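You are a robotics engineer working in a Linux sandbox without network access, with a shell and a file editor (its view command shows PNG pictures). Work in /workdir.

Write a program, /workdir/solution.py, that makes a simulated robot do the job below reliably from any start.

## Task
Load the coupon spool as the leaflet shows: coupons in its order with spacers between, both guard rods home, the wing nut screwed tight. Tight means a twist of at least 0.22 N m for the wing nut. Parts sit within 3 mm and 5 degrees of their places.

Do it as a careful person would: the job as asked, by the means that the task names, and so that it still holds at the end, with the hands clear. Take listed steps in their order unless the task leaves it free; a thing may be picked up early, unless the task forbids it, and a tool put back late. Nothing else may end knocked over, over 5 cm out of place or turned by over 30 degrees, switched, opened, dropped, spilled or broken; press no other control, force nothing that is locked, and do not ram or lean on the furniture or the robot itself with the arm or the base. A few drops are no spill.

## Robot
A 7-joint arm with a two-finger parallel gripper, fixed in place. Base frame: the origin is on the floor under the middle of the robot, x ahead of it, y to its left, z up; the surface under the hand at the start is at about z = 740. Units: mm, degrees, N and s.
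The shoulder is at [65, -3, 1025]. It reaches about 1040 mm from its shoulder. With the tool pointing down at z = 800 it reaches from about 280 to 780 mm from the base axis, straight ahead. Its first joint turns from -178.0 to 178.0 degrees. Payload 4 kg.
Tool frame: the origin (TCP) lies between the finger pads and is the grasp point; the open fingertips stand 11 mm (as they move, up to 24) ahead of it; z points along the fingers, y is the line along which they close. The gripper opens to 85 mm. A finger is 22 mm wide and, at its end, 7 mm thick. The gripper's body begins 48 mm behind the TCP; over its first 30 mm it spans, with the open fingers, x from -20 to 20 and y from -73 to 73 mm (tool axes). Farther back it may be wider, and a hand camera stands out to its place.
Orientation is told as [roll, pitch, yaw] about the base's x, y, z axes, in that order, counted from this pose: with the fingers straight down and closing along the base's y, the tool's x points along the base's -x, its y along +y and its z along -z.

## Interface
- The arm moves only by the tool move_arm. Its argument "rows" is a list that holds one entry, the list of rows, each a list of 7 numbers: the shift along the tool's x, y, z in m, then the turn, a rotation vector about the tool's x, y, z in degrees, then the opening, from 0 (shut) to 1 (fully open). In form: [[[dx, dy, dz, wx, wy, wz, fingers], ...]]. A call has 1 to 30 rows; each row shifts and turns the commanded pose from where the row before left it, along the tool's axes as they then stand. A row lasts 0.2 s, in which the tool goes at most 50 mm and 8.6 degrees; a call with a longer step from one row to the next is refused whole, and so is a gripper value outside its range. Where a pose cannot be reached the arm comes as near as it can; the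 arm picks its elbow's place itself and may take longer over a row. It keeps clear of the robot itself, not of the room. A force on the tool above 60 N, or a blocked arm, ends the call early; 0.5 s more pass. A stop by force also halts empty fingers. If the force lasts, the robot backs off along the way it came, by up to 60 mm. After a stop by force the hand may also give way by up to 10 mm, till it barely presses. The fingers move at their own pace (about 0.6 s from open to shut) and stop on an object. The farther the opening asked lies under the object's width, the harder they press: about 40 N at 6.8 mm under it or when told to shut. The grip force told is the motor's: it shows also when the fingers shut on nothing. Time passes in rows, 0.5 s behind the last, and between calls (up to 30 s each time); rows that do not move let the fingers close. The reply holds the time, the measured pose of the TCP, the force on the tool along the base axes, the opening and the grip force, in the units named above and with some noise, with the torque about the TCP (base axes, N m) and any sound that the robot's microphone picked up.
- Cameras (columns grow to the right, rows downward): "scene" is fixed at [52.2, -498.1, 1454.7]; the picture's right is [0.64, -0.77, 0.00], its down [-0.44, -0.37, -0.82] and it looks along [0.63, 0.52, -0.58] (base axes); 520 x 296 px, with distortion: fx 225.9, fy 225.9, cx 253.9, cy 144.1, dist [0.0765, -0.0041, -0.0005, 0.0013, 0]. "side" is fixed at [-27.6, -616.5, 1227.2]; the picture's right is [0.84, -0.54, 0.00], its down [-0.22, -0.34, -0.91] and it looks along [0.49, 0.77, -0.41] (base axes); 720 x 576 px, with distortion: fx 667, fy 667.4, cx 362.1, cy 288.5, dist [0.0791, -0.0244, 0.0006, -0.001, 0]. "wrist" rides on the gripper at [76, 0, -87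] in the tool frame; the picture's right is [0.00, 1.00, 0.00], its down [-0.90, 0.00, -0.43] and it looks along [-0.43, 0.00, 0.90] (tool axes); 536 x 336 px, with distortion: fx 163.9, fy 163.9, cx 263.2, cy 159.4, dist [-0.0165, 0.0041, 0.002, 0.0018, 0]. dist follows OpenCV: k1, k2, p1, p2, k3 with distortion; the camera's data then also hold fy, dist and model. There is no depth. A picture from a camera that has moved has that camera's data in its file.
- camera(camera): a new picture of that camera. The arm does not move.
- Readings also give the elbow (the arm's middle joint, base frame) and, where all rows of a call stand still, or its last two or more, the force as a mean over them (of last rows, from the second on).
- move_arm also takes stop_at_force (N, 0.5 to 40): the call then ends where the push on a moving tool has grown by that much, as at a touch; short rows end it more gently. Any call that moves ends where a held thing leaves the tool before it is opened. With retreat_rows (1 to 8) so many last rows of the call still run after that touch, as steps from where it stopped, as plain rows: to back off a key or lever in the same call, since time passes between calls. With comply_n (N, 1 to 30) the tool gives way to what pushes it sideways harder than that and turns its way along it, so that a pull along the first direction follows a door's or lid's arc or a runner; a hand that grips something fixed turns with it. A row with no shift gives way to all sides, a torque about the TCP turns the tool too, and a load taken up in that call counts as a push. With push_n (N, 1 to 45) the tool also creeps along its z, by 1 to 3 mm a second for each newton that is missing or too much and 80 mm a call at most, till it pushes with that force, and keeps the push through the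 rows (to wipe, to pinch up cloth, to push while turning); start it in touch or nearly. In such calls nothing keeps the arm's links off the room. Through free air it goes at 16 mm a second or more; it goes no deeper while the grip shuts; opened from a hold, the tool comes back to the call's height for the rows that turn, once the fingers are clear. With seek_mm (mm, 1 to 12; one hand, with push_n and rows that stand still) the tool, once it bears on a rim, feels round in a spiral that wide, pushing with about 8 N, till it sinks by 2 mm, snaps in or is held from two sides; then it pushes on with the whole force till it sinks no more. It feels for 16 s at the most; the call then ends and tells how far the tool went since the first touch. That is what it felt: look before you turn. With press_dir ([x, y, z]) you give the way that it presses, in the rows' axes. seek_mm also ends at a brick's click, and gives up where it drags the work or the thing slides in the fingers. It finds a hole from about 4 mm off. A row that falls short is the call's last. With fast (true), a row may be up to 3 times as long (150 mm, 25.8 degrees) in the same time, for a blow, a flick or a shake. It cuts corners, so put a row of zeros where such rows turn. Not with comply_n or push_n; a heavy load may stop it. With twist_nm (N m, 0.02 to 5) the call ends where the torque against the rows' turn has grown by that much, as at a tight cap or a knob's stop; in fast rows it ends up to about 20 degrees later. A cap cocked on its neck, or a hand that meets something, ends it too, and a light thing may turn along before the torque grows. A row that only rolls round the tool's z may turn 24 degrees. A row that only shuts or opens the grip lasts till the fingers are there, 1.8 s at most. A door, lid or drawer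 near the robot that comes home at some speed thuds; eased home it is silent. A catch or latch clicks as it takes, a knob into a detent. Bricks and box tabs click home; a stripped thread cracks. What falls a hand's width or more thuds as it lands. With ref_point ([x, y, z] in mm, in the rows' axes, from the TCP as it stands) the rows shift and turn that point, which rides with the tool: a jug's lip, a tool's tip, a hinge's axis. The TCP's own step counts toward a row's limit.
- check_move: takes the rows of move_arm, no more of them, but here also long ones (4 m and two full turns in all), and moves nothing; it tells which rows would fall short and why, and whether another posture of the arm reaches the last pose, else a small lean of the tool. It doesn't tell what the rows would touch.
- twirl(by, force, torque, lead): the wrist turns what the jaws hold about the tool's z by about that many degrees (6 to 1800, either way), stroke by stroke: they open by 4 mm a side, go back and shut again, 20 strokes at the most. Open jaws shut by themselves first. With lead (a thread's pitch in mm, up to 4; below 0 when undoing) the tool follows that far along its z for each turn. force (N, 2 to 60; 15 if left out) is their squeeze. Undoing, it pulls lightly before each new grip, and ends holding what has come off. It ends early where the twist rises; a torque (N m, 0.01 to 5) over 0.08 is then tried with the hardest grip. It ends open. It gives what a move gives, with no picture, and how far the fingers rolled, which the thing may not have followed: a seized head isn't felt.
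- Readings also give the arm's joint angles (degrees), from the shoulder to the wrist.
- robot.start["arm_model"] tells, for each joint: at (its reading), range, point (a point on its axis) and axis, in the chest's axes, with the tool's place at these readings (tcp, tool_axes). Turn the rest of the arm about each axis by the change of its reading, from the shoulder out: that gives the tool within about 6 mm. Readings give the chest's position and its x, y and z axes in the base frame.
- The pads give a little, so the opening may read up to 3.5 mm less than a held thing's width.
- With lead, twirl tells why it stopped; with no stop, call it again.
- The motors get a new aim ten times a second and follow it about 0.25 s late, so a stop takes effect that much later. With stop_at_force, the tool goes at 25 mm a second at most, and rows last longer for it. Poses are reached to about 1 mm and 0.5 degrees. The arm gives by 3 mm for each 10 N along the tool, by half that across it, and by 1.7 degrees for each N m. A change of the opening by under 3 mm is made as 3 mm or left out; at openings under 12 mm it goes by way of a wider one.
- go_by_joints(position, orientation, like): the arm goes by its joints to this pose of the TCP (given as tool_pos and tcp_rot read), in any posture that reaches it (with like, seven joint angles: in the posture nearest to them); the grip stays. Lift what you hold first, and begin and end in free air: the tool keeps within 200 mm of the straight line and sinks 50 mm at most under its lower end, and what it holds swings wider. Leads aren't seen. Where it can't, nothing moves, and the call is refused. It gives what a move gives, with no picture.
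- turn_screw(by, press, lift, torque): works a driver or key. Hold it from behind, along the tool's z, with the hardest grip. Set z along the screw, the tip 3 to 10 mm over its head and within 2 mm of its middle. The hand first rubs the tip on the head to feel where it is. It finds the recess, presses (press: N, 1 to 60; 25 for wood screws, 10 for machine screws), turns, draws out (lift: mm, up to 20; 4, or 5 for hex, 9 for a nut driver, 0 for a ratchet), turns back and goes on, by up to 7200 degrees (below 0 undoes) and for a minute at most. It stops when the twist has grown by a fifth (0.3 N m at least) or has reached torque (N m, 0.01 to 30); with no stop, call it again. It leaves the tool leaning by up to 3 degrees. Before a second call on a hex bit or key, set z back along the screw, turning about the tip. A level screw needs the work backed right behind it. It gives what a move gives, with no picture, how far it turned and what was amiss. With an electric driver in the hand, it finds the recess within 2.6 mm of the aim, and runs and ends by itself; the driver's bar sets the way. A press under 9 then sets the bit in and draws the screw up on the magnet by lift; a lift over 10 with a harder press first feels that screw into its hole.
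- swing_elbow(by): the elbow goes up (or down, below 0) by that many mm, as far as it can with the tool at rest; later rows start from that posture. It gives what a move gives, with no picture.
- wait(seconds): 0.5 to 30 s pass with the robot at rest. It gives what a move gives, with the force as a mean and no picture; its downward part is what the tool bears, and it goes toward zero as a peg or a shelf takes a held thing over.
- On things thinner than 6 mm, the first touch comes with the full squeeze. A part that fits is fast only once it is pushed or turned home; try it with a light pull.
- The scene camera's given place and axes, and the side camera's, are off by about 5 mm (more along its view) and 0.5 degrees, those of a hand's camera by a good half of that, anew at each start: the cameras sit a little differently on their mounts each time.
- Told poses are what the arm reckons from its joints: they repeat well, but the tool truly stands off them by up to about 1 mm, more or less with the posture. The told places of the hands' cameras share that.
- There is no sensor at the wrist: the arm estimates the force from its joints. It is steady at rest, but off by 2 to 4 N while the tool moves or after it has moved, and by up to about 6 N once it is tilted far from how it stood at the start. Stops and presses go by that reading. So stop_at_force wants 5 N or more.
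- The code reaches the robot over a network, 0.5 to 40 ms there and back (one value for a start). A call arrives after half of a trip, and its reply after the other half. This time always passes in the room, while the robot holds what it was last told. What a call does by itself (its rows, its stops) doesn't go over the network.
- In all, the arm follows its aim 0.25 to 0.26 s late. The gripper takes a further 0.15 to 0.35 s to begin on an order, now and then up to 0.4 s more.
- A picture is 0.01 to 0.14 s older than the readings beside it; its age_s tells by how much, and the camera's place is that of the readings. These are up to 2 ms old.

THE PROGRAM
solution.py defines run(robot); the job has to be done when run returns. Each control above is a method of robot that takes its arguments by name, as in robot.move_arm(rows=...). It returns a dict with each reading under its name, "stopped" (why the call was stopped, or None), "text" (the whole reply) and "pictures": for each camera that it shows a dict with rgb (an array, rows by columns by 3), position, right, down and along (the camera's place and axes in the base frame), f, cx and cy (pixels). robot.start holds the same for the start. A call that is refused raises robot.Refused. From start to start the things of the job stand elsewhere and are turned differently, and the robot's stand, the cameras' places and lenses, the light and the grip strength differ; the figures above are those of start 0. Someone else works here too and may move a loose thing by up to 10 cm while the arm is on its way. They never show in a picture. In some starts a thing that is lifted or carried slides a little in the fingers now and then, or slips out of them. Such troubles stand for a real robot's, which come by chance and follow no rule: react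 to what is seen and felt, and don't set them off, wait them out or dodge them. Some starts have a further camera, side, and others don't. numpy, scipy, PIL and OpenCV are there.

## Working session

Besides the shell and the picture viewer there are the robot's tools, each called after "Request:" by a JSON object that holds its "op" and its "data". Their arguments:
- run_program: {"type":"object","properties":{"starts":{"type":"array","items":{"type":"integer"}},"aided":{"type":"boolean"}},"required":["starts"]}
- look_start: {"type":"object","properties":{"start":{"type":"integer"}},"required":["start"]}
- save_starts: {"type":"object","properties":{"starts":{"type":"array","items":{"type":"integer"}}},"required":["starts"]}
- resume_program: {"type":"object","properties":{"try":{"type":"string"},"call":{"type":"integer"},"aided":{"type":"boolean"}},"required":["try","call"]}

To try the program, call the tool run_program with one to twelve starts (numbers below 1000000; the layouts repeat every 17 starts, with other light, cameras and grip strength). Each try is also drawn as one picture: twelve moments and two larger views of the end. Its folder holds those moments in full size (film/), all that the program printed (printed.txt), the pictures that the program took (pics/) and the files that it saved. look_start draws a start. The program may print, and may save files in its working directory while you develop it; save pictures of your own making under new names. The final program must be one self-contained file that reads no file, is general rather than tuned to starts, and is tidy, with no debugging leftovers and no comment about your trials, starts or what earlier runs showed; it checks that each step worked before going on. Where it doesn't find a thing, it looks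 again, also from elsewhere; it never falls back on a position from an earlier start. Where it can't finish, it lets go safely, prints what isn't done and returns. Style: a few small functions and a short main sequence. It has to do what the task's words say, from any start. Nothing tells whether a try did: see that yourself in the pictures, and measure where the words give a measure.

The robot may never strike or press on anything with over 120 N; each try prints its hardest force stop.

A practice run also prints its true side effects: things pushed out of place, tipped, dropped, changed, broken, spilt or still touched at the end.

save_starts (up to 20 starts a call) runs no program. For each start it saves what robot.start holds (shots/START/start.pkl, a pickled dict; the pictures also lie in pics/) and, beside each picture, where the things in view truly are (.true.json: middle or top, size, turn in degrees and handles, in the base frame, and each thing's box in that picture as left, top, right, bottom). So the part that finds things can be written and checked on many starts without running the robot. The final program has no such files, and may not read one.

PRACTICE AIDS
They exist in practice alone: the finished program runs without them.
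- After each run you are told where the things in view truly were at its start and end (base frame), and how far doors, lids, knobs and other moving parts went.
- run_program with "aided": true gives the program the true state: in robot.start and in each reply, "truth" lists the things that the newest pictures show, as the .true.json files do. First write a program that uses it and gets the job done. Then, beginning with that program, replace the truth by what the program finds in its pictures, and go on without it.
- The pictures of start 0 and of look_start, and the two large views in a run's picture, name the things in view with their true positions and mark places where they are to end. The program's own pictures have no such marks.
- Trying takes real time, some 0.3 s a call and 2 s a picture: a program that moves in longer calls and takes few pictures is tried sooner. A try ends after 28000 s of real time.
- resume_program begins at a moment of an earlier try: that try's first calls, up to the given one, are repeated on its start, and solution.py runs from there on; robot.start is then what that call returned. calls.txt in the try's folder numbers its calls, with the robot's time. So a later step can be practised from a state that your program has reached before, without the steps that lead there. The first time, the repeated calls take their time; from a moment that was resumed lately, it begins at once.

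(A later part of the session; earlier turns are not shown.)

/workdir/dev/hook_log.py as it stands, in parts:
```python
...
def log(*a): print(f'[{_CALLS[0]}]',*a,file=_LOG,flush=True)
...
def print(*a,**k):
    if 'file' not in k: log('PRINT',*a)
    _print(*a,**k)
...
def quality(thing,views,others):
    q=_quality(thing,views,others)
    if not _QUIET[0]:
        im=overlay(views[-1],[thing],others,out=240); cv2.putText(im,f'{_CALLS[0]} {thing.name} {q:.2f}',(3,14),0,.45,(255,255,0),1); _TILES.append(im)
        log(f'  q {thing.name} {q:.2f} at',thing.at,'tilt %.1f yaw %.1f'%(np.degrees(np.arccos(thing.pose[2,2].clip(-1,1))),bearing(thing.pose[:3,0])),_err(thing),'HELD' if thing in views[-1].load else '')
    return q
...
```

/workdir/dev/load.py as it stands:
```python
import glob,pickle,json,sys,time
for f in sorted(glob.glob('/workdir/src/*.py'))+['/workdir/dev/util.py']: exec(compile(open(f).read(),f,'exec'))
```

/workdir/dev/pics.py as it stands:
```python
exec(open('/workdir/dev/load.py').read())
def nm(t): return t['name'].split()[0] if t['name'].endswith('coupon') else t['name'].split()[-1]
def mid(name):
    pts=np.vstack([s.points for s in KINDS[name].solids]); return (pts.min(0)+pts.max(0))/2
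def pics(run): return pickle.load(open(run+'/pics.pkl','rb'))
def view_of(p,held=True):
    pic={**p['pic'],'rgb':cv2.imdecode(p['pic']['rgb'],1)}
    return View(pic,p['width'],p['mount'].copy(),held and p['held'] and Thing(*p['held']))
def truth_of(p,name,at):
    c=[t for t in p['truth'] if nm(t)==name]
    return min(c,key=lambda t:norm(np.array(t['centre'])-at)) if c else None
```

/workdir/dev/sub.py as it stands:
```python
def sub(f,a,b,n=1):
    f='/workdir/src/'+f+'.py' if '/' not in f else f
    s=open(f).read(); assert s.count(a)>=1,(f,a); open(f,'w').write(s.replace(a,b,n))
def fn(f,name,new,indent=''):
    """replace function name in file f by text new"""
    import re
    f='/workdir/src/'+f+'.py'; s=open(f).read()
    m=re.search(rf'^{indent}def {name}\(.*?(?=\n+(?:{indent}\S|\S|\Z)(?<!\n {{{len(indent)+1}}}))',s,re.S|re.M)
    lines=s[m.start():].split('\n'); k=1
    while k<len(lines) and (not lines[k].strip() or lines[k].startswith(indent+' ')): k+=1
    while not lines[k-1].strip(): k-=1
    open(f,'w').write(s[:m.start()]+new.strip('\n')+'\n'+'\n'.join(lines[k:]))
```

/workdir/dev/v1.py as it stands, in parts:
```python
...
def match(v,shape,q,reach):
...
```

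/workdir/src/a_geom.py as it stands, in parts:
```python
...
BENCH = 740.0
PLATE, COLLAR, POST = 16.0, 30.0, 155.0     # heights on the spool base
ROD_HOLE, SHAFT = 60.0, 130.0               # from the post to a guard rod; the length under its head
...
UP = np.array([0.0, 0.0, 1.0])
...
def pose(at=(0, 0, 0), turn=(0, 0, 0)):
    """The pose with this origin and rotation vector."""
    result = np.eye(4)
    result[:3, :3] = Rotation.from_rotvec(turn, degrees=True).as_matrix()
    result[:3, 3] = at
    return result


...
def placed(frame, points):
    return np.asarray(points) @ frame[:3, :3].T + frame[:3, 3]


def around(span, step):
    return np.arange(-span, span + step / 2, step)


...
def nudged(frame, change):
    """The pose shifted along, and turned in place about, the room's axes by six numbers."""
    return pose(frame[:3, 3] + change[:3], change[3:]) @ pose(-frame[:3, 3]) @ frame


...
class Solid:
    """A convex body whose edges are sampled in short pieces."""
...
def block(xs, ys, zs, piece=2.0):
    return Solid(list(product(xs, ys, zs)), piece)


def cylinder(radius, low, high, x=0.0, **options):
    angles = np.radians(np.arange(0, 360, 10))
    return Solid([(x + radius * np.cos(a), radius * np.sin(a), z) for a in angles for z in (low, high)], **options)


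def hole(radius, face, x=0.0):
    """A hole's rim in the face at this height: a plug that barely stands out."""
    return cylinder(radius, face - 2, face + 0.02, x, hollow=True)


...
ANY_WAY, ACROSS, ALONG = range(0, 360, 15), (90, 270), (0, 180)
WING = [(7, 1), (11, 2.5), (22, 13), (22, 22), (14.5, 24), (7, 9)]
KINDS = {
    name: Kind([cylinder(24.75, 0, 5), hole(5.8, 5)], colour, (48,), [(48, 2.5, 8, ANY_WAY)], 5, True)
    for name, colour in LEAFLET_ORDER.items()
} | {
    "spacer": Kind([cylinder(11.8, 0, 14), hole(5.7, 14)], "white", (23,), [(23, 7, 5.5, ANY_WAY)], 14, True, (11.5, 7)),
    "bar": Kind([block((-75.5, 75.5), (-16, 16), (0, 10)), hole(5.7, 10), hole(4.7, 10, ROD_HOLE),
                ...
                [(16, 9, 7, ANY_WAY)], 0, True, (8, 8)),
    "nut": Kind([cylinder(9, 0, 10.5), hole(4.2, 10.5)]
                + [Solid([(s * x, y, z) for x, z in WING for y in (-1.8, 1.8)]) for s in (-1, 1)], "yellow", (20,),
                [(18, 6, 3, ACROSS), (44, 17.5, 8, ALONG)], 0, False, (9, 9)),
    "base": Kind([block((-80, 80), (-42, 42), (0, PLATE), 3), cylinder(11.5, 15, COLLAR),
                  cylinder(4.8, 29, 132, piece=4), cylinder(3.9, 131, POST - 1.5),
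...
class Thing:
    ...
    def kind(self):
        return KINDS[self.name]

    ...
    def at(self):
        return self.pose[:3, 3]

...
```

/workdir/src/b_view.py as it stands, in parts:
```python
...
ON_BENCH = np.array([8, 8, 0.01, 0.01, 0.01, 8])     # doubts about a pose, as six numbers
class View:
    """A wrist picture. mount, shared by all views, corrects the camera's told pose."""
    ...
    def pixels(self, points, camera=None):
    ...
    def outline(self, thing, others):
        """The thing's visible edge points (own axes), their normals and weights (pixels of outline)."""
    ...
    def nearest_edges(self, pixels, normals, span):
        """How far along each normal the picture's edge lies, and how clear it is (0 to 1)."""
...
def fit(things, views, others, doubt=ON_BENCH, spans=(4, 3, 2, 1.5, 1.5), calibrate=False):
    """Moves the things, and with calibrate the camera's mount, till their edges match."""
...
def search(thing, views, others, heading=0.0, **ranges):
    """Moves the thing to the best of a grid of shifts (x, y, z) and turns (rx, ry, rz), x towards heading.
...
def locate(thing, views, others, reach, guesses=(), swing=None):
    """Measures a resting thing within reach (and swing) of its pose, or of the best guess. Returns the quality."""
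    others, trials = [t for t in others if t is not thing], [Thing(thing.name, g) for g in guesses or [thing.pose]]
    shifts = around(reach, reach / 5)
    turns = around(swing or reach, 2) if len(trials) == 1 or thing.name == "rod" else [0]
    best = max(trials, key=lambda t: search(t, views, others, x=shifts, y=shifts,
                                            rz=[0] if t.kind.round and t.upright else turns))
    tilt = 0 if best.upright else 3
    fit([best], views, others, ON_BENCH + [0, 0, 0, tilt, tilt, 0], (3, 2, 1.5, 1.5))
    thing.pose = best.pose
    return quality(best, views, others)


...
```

View /workdir/tmp/a.png

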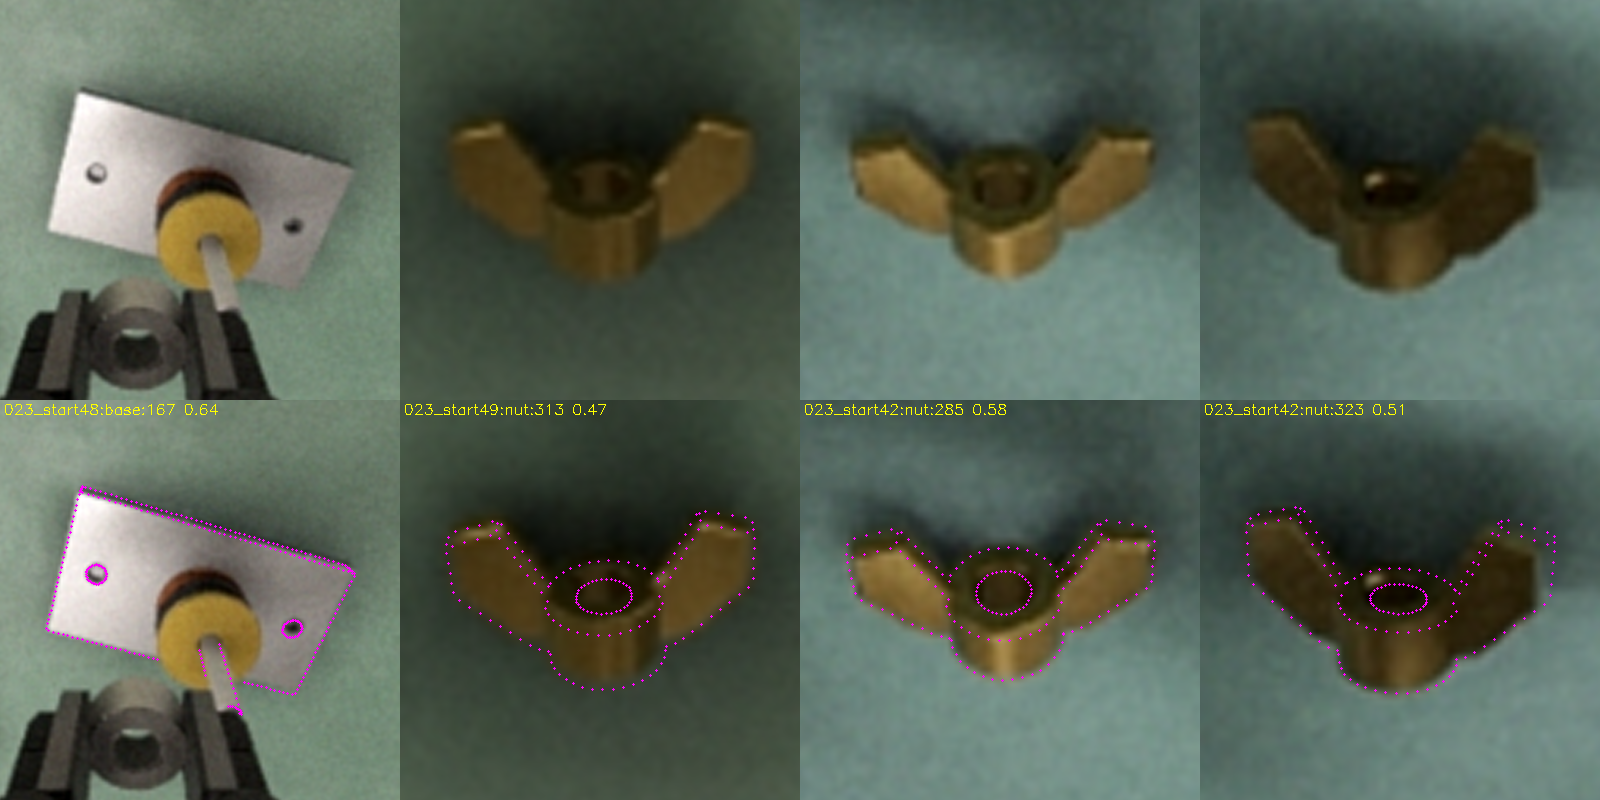

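```bash
cd /workdir; cat > dev/fit_nut.py <<'E'
import os; os.environ['OMP_NUM_THREADS']=os.environ['OPENBLAS_NUM_THREADS']='1'
exec(open('dev/pics.py').read()); cv2.setNumThreads(1)
import re
from multiprocessing import Pool
D=[]
for run in sorted(glob.glob('runs/023_*'))+['runs/022_start4','runs/022_start3']:
    P={p['call']:p for p in pics(run)}; n=0; seen=set()
    for l in open(run+'/log.txt'):
        m=re.match(r'\[(\d+)\]   q nut ([\d.]+) at \[(.*?)\] tilt (\S+) yaw (\S+) err \[(.*?)\] true tilt (\d+)',l)
        if not m or 'HELD' in l or int(m.group(1)) in seen or float(m.group(2))<.4: continue
        c=int(m.group(1)); at=np.array(m.group(3).split(),float); tilt,yaw=float(m.group(4)),float(m.group(5))
        if run.endswith('42') and 300<c<360: continue
        seen.add(c); p=P[c]; T=[Thing(*t) for t in p['things']]
        tr=truth_of(p,'nut',at); 
        if tilt<45: at[2]=tr['foot_top_z'][0]
        F=pose(at,yaw*UP)@pose(turn=(90*(tilt>45),0,0)); key='post' if at[2]>800 else 'lie' if tilt>45 else 'stand'
        n+=key=='post'
        if key=='post' and n>3: continue
        D.append((key,view_of(p,False),F,[t for t in T if t.name=='bar' and key=='post']))
        size=tr['size']
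print(len(D),size)
x0=np.array([9,10.5,4.2,1.8, 1, 11,2.5, 13, 22,22, 14.5,24, 9, 22.])
def model(x):
    r,h,ho,th,z0,x1,z1,z2,x3,z3,x4,z4,z5,x2=x
    W=[(7,z0),(x1,z1),(x2,z2),(x3,z3),(x4,z4),(7,z5)]
    KINDS['nut'].solids=[cylinder(r,0,h),hole(ho,h)]+[Solid([(s*a,y,z) for a,z in W for y in(-th,th)]) for s in(-1,1)]
def ev(x,detail=False):
    model(x); Q={}
    for key,v,F,O in D:
        t=Thing('nut',F); fit([t],[v],O,ON_BENCH+[0,0,.4*(key=='post'),3*(key=='lie'),3*(key=='lie'),0],(2,1.5,1.5))
        pts,nrm,ln=v.outline(t,O); sh,cl=v.nearest_edges(v.pixels(placed(t.pose,pts)),nrm,1.5)
        Q.setdefault(key,[]).append(quality(t,[v],O) if detail else (ln*np.sqrt(cl)*np.exp(-(sh/.7)**2)).sum()/ln.sum())
    return {k:(round(np.mean(q),2),round(min(q),2)) for k,q in Q.items()} if detail else np.mean([np.mean(q) for q in Q.values()])
print(ev(x0,True)); best=ev(x0); x=x0.copy()
with Pool(2) as pool:
  for step in (.7,.5,.3):
    for i in range(len(x)):
        for _ in range(3):
            c=[x+s*step*np.eye(len(x))[i]*(.5 if i in(0,2,3) else 1) for s in(-1,1)]; r=pool.map(ev,c)
            if max(r)<best+.001: break
            best,x=max(r),c[int(np.argmax(r))]
    print(step,round(best,3),x,ev(x,True),flush=True)
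E
time python3 dev/fit_nut.py
```

```text
50 [44.0, 18.0, 24.0]
{'lie': (np.float64(0.64), np.float64(0.44)), 'stand': (np.float64(0.8), np.float64(0.64)), 'post': (np.float64(0.6), np.float64(0.49))}
0.7 0.608 [ 8.65 11.9   4.55  2.15  1.   11.    2.5  12.3  21.3  22.   14.5  22.6   9.   22.  ] {'lie': (np.float64(0.69), np.float64(0.4)), 'stand': (np.float64(0.83), np.float64(0.7)), 'post': (np.float64(0.68), np.float64(0.46))}
0.5 0.608 [ 8.65 11.9   4.55  2.15  1.   11.    2.5  12.3  21.3  22.   14.5  22.6   9.   22.  ] {'lie': (np.float64(0.69), np.float64(0.4)), 'stand': (np.float64(0.83), np.float64(0.7)), 'post': (np.float64(0.68), np.float64(0.46))}
0.3 0.61 [ 8.65 11.6   4.55  2.15  1.   11.    2.5  12.3  21.3  22.   14.5  22.6   9.   22.  ] {'lie': (np.float64(0.69), np.float64(0.43)), 'stand': (np.float64(0.83), np.float64(0.72)), 'post': (np.float64(0.69), np.float64(0.47))}
real	0m24.335s
user	0m44.595s
sys	0m0.272s
```

```bash
cd /workdir; python3 - <<'E'
exec(open('/workdir/dev/sub.py').read())
sub('a_geom',"WING = [(7, 1), (11, 2.5), (22, 13), (22, 22), (14.5, 24), (7, 9)]","WING = [(7, 1), (11, 2.5), (22, 12.3), (21.3, 22), (14.5, 22.6), (7, 9)]")
sub('a_geom',"[cylinder(9, 0, 10.5), hole(4.2, 10.5)]","[cylinder(8.7, 0, 11.7), hole(4.5, 11.7)]")
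sub('a_geom',"for y in (-1.8, 1.8)","for y in (-2.1, 2.1)")
sub('a_geom',"PLATE, COLLAR, POST = 16.0, 30.0, 155.0 ","PLATE, COLLAR, POST = 16.0, 30.5, 155.0 ")
sub('b_view','''    tilt = 0 if best.upright else 3
''','''    search(best, views, others, x=around(1.2, 0.6), y=around(1.2, 0.6), rz=[0] if best.kind.round else around(1, 0.5))
    tilt = 0 if best.upright else 3
''')
sub('b_view',"[0, 0, 0, tilt, tilt, 0], (3, 2, 1.5, 1.5))","[0, 0, 0, tilt, tilt, 0], (2, 2, 1.5, 1.5))")
E
cat > dev/test_base.py <<'E'
import os; os.environ['OMP_NUM_THREADS']=os.environ['OPENBLAS_NUM_THREADS']='1'
exec(open('dev/pics.py').read()); cv2.setNumThreads(1)
import re
from multiprocessing import Pool
from scipy.spatial import cKDTree
_outline=View.outline; MODE=[0]
def outline(s,t,o):
    p,n,w=_outline(s,t,o)
    if MODE[0] and t.name=='base' and len(p)>5:
        px=s.pixels(placed(t.pose,p)); tree=cKDTree(px)
        amb=np.min([tree.query(px+k*n)[0] for k in (-2.2,2.2)],0)<1.5
        low=p[:,2]<1
        if MODE[0]==1: w=np.where(amb&low,.02*w,w)
        if MODE[0]==2: w=np.where(amb&(p[:,2]<17),.1*w,w)
        if MODE[0]==3: w=np.where(low,.02*w,w)
        if MODE[0]==4: w=np.where(low,.3*w,w)
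    return p,n,w
View.outline=outline
def one(run):
    P={p['call']:p for p in pics(run)}; R={}; ctx=''; rng=np.random.default_rng(0)
    for l in open(run+'/log.txt'):
        m=re.search(r'> (\w+)',l)
        if m and m.group(1) in('line_up','confirm','tighten','pick','survey'): ctx=m.group(1)
        m=re.match(r'\[(\d+)\]   q base',l)
        if not m or ctx in('pick','survey'): continue
        p=P[int(m.group(1))]; v=view_of(p); T=[Thing(*t) for t in p['things']]; b=[t for t in T if t.name=='base'][0]; tr=truth_of(p,'base',b.at); b0=nudged(b.pose,rng.normal(size=6)*[1,1,0,0,0,1])
        for mode in range(5):
            MODE[0]=mode; b.pose=b0; q=locate(b,[v],T,5); R.setdefault(mode,[]).append([*(b.at-tr['centre'])[:2],q,ctx=='tighten'])
    out=run[5:]
    for mode,r in R.items():
        r=np.array(r); e=norm(r[:,:2],axis=1); out+=f' | {mode}: {np.sqrt((e**2).mean()):.2f} max{e.max():.1f} q{r[:,2].min():.2f}'
    return out
with Pool(2) as p:
    for r in p.map(one,sys.argv[1:]): print(r)
E
time python3 dev/test_base.py runs/023_*
```

```text
023_start42 | 0: 1.56 max8.0 q0.62 | 1: 1.35 max8.0 q0.64 | 2: 1.32 max7.0 q0.63 | 3: 1.16 max6.1 q0.66 | 4: 1.33 max7.7 q0.67
023_start43 | 0: 0.85 max2.8 q0.74 | 1: 0.60 max1.8 q0.77 | 2: 0.62 max1.8 q0.76 | 3: 0.43 max0.9 q0.77 | 4: 0.48 max0.9 q0.77
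023_start48 | 0: 1.05 max2.2 q0.57 | 1: 1.08 max1.6 q0.56 | 2: 1.26 max1.8 q0.49 | 3: 1.16 max1.6 q0.56 | 4: 1.07 max1.6 q0.52
023_start49 | 0: 0.94 max2.4 q0.66 | 1: 0.44 max1.5 q0.66 | 2: 0.55 max1.5 q0.69 | 3: 0.41 max1.0 q0.66 | 4: 0.46 max1.1 q0.66
real	0m45.029s
user	1m19.976s
sys	0m2.254s
```

```bash
cd /workdir; cat > dev/test_base.py <<'E'
import os; os.environ['OMP_NUM_THREADS']=os.environ['OPENBLAS_NUM_THREADS']='1'
exec(open('dev/pics.py').read()); cv2.setNumThreads(1)
import re
from multiprocessing import Pool
S0={k:list(KINDS[k].solids) for k in KINDS}
def setmode(m):
    for k in KINDS: KINDS[k].solids=list(S0[k])
    if m>=1: KINDS['base'].solids[0]=block((-80,80),(-42,42),(15.7,16),3)
    if m>=2: KINDS['board'].solids[0]=block((-120,120),(-80,80),(7.7,8),4)
    if m==3: KINDS['bar'].solids[0]=block((-75.5,75.5),(-16,16),(9.7,10))
def one(run):
  PP=pics(run); P={p['call']:p for p in PP}; out=run[5:]
  for mode in range(4):
    setmode(mode); mount=np.zeros(6); R={}; ctx=''; rng=np.random.default_rng(0)
    def V(p): v=view_of(p); v.mount=mount; return v
    S=[V(p) for p in PP[:12]]; F=[Thing(*t) for t in PP[9]['things']]
    for t in F: t.pose[2,3]=740
    fit([t for t in F if t.name!='leaflet'],S,F,spans=(6,4,3,2,1.5,1.5,1.5),calibrate=True)
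    for l in open(run+'/log.txt'):
        m=re.search(r'> (\w+)',l)
        if 'fell short' in l and ctx=='tighten': break
        if m and m.group(1) in('line_up','confirm','tighten','pick','survey'): ctx=m.group(1)
        m=re.match(r'\[(\d+)\]   q base',l)
        if not m or ctx in('pick','survey') or len(R.get('b',[]))>48: continue
        p=P[int(m.group(1))]; v=V(p); T=[Thing(*t) for t in p['things']]; b=[t for t in T if t.name=='base'][0]; tr=truth_of(p,'base',b.at); b.pose[2,3]=740
        b.pose=nudged(b.pose,rng.normal(size=6)*[1,1,0,0,0,1]); q=locate(b,[v],T,5); R.setdefault('b',[]).append([*(b.at-tr['centre'])[:2],q])
        for bar in [t for t in T if t.name=='bar' and t.at[2]>800]:
            tr=truth_of(p,'bar',bar.at); bar.pose[2,3]=tr['centre'][2]-5; q=locate(bar,[v],T,4); R.setdefault('r',[]).append([*(bar.at-tr['centre'])[:2],q])
    out+=f'\n   {mode} {mount}'
    for k,r in R.items():
        r=np.array(r); e=norm(r[:,:2],axis=1); out+=f' | {k} mean{r[:,:2].mean(0)} rms{np.sqrt((e**2).mean()):.2f} max{e.max():.1f} q{r[:,2].min():.2f}'
  return out
with Pool(2) as p:
    for r in p.map(one,sys.argv[1:]): print(r)
E
time python3 dev/test_base.py runs/023_* runs/022_start[134]
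```

```text
023_start42
   0 [ 2.28  0.32 -6.73 -0.31 -0.05  0.28] | b mean[ 0.26 -0.63] rms1.45 max7.1 q0.62 | r mean[ 0.81 -0.13] rms1.06 max1.4 q0.69
   1 [ 2.25  0.21 -6.75 -0.34 -0.05  0.3 ] | b mean[ 0.49 -0.02] rms1.41 max8.5 q0.69 | r mean[ 0.8  -0.11] rms1.05 max1.3 q0.69
   2 [ 2.41 -0.04 -6.75 -0.37 -0.07  0.28] | b mean[0.57 0.03] rms1.44 max8.5 q0.69 | r mean[ 0.9  -0.03] rms1.16 max1.5 q0.69
   3 [ 2.46  0.1  -6.64 -0.34 -0.08  0.28] | b mean[0.77 0.09] rms1.36 max7.9 q0.46 | r mean[1.18 0.69] rms1.87 max2.8 q0.54
023_start43
   0 [ 0.36 -0.65 -2.   -0.15  0.46 -0.24] | b mean[-0.32 -0.41] rms0.82 max2.8 q0.75 | r mean[0.04 0.29] rms1.03 max2.4 q0.80
   1 [ 0.31 -0.73 -1.99 -0.16  0.47 -0.23] | b mean[-0.18 -0.3 ] rms0.44 max0.9 q0.77 | r mean[0.06 0.3 ] rms1.05 max2.4 q0.80
   2 [ 0.37 -0.71 -2.   -0.15  0.46 -0.23] | b mean[-0.15 -0.29] rms0.42 max0.9 q0.77 | r mean[0.07 0.29] rms1.04 max2.4 q0.80
   3 [ 0.4  -0.64 -1.98 -0.14  0.45 -0.23] | b mean[-0.15 -0.3 ] rms0.43 max0.9 q0.77 | r mean[0.7  0.19] rms2.04 max4.0 q0.69
023_start48
   0 [-0.33 -0.09  2.91 -0.03  0.16  0.02] | b mean[-0.54  0.55] rms1.05 max2.2 q0.57 | r mean[0.03 1.12] rms1.37 max2.4 q0.72
   1 [-0.35 -0.25  2.97 -0.06  0.16  0.01] | b mean[-0.13  0.86] rms0.94 max1.4 q0.69 | r mean[0.07 1.13] rms1.38 max2.4 q0.72
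   2 [-0.25 -0.16  2.85 -0.05  0.15  0.  ] | b mean[-0.11  0.89] rms0.95 max1.5 q0.69 | r mean[0.07 1.11] rms1.37 max2.4 q0.73
   3 [-0.22 -0.12  2.87 -0.04  0.15  0.  ] | b mean[-0.09  0.89] rms0.96 max1.5 q0.69 | r mean[0.5  1.63] rms2.18 max4.0 q0.54
023_start49
   0 [-1.1   0.77 -4.78 -0.06  0.44 -0.38] | b mean[-0.06  0.08] rms0.75 max1.9 q0.66 | r mean[0.34 1.14] rms1.31 max1.8 q0.78
   1 [-1.15  0.7  -4.81 -0.08  0.44 -0.39] | b mean[0.03 0.29] rms0.39 max1.0 q0.66 | r mean[0.32 1.15] rms1.32 max1.8 q0.78
   2 [-1.04  0.73 -4.94 -0.06  0.43 -0.39] | b mean[0.08 0.33] rms0.43 max1.1 q0.66 | r mean[0.37 1.16] rms1.34 max1.9 q0.78
   3 [-0.99  0.75 -4.82 -0.06  0.42 -0.39] | b mean[0.07 0.28] rms0.40 max1.1 q0.65 | r mean[0.51 1.61] rms2.15 max5.1 q0.67
022_start1
   0 [ 0.51  1.78 -0.78 -0.22  0.26 -0.23] | b mean[-0.4  -0.37] rms1.51 max3.1 q0.66 | r mean[ 0.9  -0.28] rms0.95 max1.0 q0.88
   1 [ 0.41  1.7  -0.82 -0.23  0.28 -0.23] | b mean[-0.07  0.23] rms0.49 max1.3 q0.66 | r mean[ 0.88 -0.26] rms0.92 max0.9 q0.87
   2 [ 0.58  1.13 -0.87 -0.3   0.25 -0.23] | b mean[0.1  0.33] rms0.54 max1.2 q0.65 | r mean[ 0.82 -0.1 ] rms0.84 max0.9 q0.88
   3 [ 0.59  1.28 -0.77 -0.28  0.25 -0.23] | b mean[0.05 0.29] rms0.52 max1.3 q0.65 | r mean[ 0.46 -0.01] rms0.48 max0.6 q0.76
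022_start3
   0 [ 2.99  0.82 -0.97 -0.1   0.38 -0.37] | b mean[0.76 0.3 ] rms1.12 max2.4 q0.68 | r mean[0.66 0.26] rms0.94 max1.3 q0.78
   1 [ 4.09  1.24 -0.69 -0.08  0.37 -0.29] | b mean[ 1.43 -0.62] rms1.58 max2.0 q0.79 | r mean[ 0.85 -0.59] rms1.22 max1.9 q0.79
   2 [ 4.25  1.33 -0.74 -0.06  0.35 -0.27] | b mean[ 1.5  -0.66] rms1.66 max2.1 q0.80 | r mean[ 0.87 -0.64] rms1.28 max2.0 q0.78
   3 [ 4.33  1.41 -0.63 -0.04  0.34 -0.28] | b mean[ 1.52 -0.71] rms1.70 max2.2 q0.80 | r mean[ 1.86 -1.01] rms2.97 max4.9 q0.72
022_start4
   0 [-4.94 -0.46 -0.52 -0.31  0.18  0.04] | b mean[-0.28  0.48] rms1.00 max2.4 q0.68 | r mean[0.45 1.  ] rms1.22 max2.1 q0.77
   1 [-5.05 -0.67 -0.53 -0.34  0.2   0.03] | b mean[-0.1  0.7] rms0.78 max1.4 q0.67 | r mean[0.49 1.04] rms1.26 max2.2 q0.74
   2 [-4.93  0.02 -0.77 -0.23  0.18  0.03] | b mean[-0.11  0.7 ] rms0.80 max1.5 q0.69 | r mean[0.35 1.01] rms1.19 max2.0 q0.81
   3 [-4.87 -0.08 -0.67 -0.24  0.17  0.02] | b mean[-0.07  0.69] rms0.79 max1.5 q0.69 | r mean[0.99 0.97] rms2.03 max3.6 q0.68
real	1m20.440s
user	2m29.495s
sys	0m0.839s
```

```bash
cd /workdir; python3 - <<'E'
exec(open('/workdir/dev/sub.py').read())
sub('a_geom',"block((-80, 80), (-42, 42), (0, PLATE), 3)","block((-80, 80), (-42, 42), (PLATE - 0.3, PLATE), 3)")
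s=open('dev/test_base.py').read()
a,b=s.index('def setmode'),s.index('def one')
s=s[:a]+'''_src=open('src/b_view.py').read()
def setmode(m):
    exec(_src.replace('0.05 if thing.kind.colour == "black" else 0.4',['0.05 if thing.kind.colour == "black" else 0.4','0.05 if thing.kind.colour in("red","black") else 0.4'][m%2]),globals())
    KINDS['bar'].solids[0]=block((-75.5,75.5),(-16-.4*(m>1),16+.4*(m>1)),(0,10))
'''+s[b:].replace("R.setdefault('b',[]).append([*(b.at-tr['centre'])[:2],q])","R.setdefault('b',[]).append([*(b.at-tr['centre'])[:2],q]); out+=f' BAD{p[\"call\"]} q{q:.2f}'*int(norm((b.at-tr['centre'])[:2])>3)").replace("    for k,r in R.items():","    for k,r in list(R.items())[1:]:").replace("out+=f'\\n   {mode} {mount}'","")
open('dev/test_base.py','w').write(s)
E
time python3 dev/test_base.py runs/023_* runs/022_start[134]
```

```text
023_start42 BAD236 q0.69 | r mean[ 0.8  -0.11] rms1.05 max1.3 q0.69 BAD236 q0.72 | r mean[ 0.8  -0.12] rms1.06 max1.4 q0.71 BAD236 q0.36 | r mean[ 0.77 -0.19] rms1.06 max1.3 q0.52 BAD236 q0.36 | r mean[ 0.79 -0.16] rms1.06 max1.4 q0.57
023_start43 | r mean[0.06 0.3 ] rms1.05 max2.4 q0.80 | r mean[0.06 0.29] rms1.03 max2.4 q0.81 | r mean[-0.06  0.37] rms1.07 max2.4 q0.59 | r mean[-0.01  0.3 ] rms1.08 max2.4 q0.57
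023_start48 | r mean[0.07 1.13] rms1.38 max2.4 q0.72 | r mean[0.09 1.1 ] rms1.35 max2.3 q0.73 | r mean[-0.07  0.97] rms1.36 max2.4 q0.35 | r mean[0.02 0.99] rms1.36 max2.3 q0.37
023_start49 | r mean[0.32 1.15] rms1.32 max1.8 q0.78 | r mean[0.32 1.14] rms1.30 max1.8 q0.82 | r mean[0.31 1.21] rms1.38 max1.9 q0.58 | r mean[0.3  1.19] rms1.36 max1.9 q0.55
022_start1 | r mean[ 0.88 -0.27] rms0.92 max0.9 q0.87 | r mean[ 0.94 -0.23] rms0.98 max1.0 q0.92 | r mean[ 0.87 -0.22] rms0.92 max1.1 q0.77 | r mean[ 0.97 -0.19] rms1.00 max1.1 q0.84
022_start3 | r mean[ 0.85 -0.59] rms1.22 max1.9 q0.79 | r mean[ 0.87 -0.62] rms1.26 max2.0 q0.81 | r mean[ 0.87 -0.25] rms1.12 max1.6 q0.62 | r mean[ 0.9  -0.39] rms1.20 max1.8 q0.64
022_start4 | r mean[0.49 1.04] rms1.26 max2.2 q0.74 | r mean[0.49 1.  ] rms1.21 max2.0 q0.77 | r mean[0.39 1.12] rms1.30 max2.2 q0.58 | r mean[0.46 1.07] rms1.29 max2.1 q0.56
real	1m23.280s
user	2m34.066s
sys	0m1.237s
```

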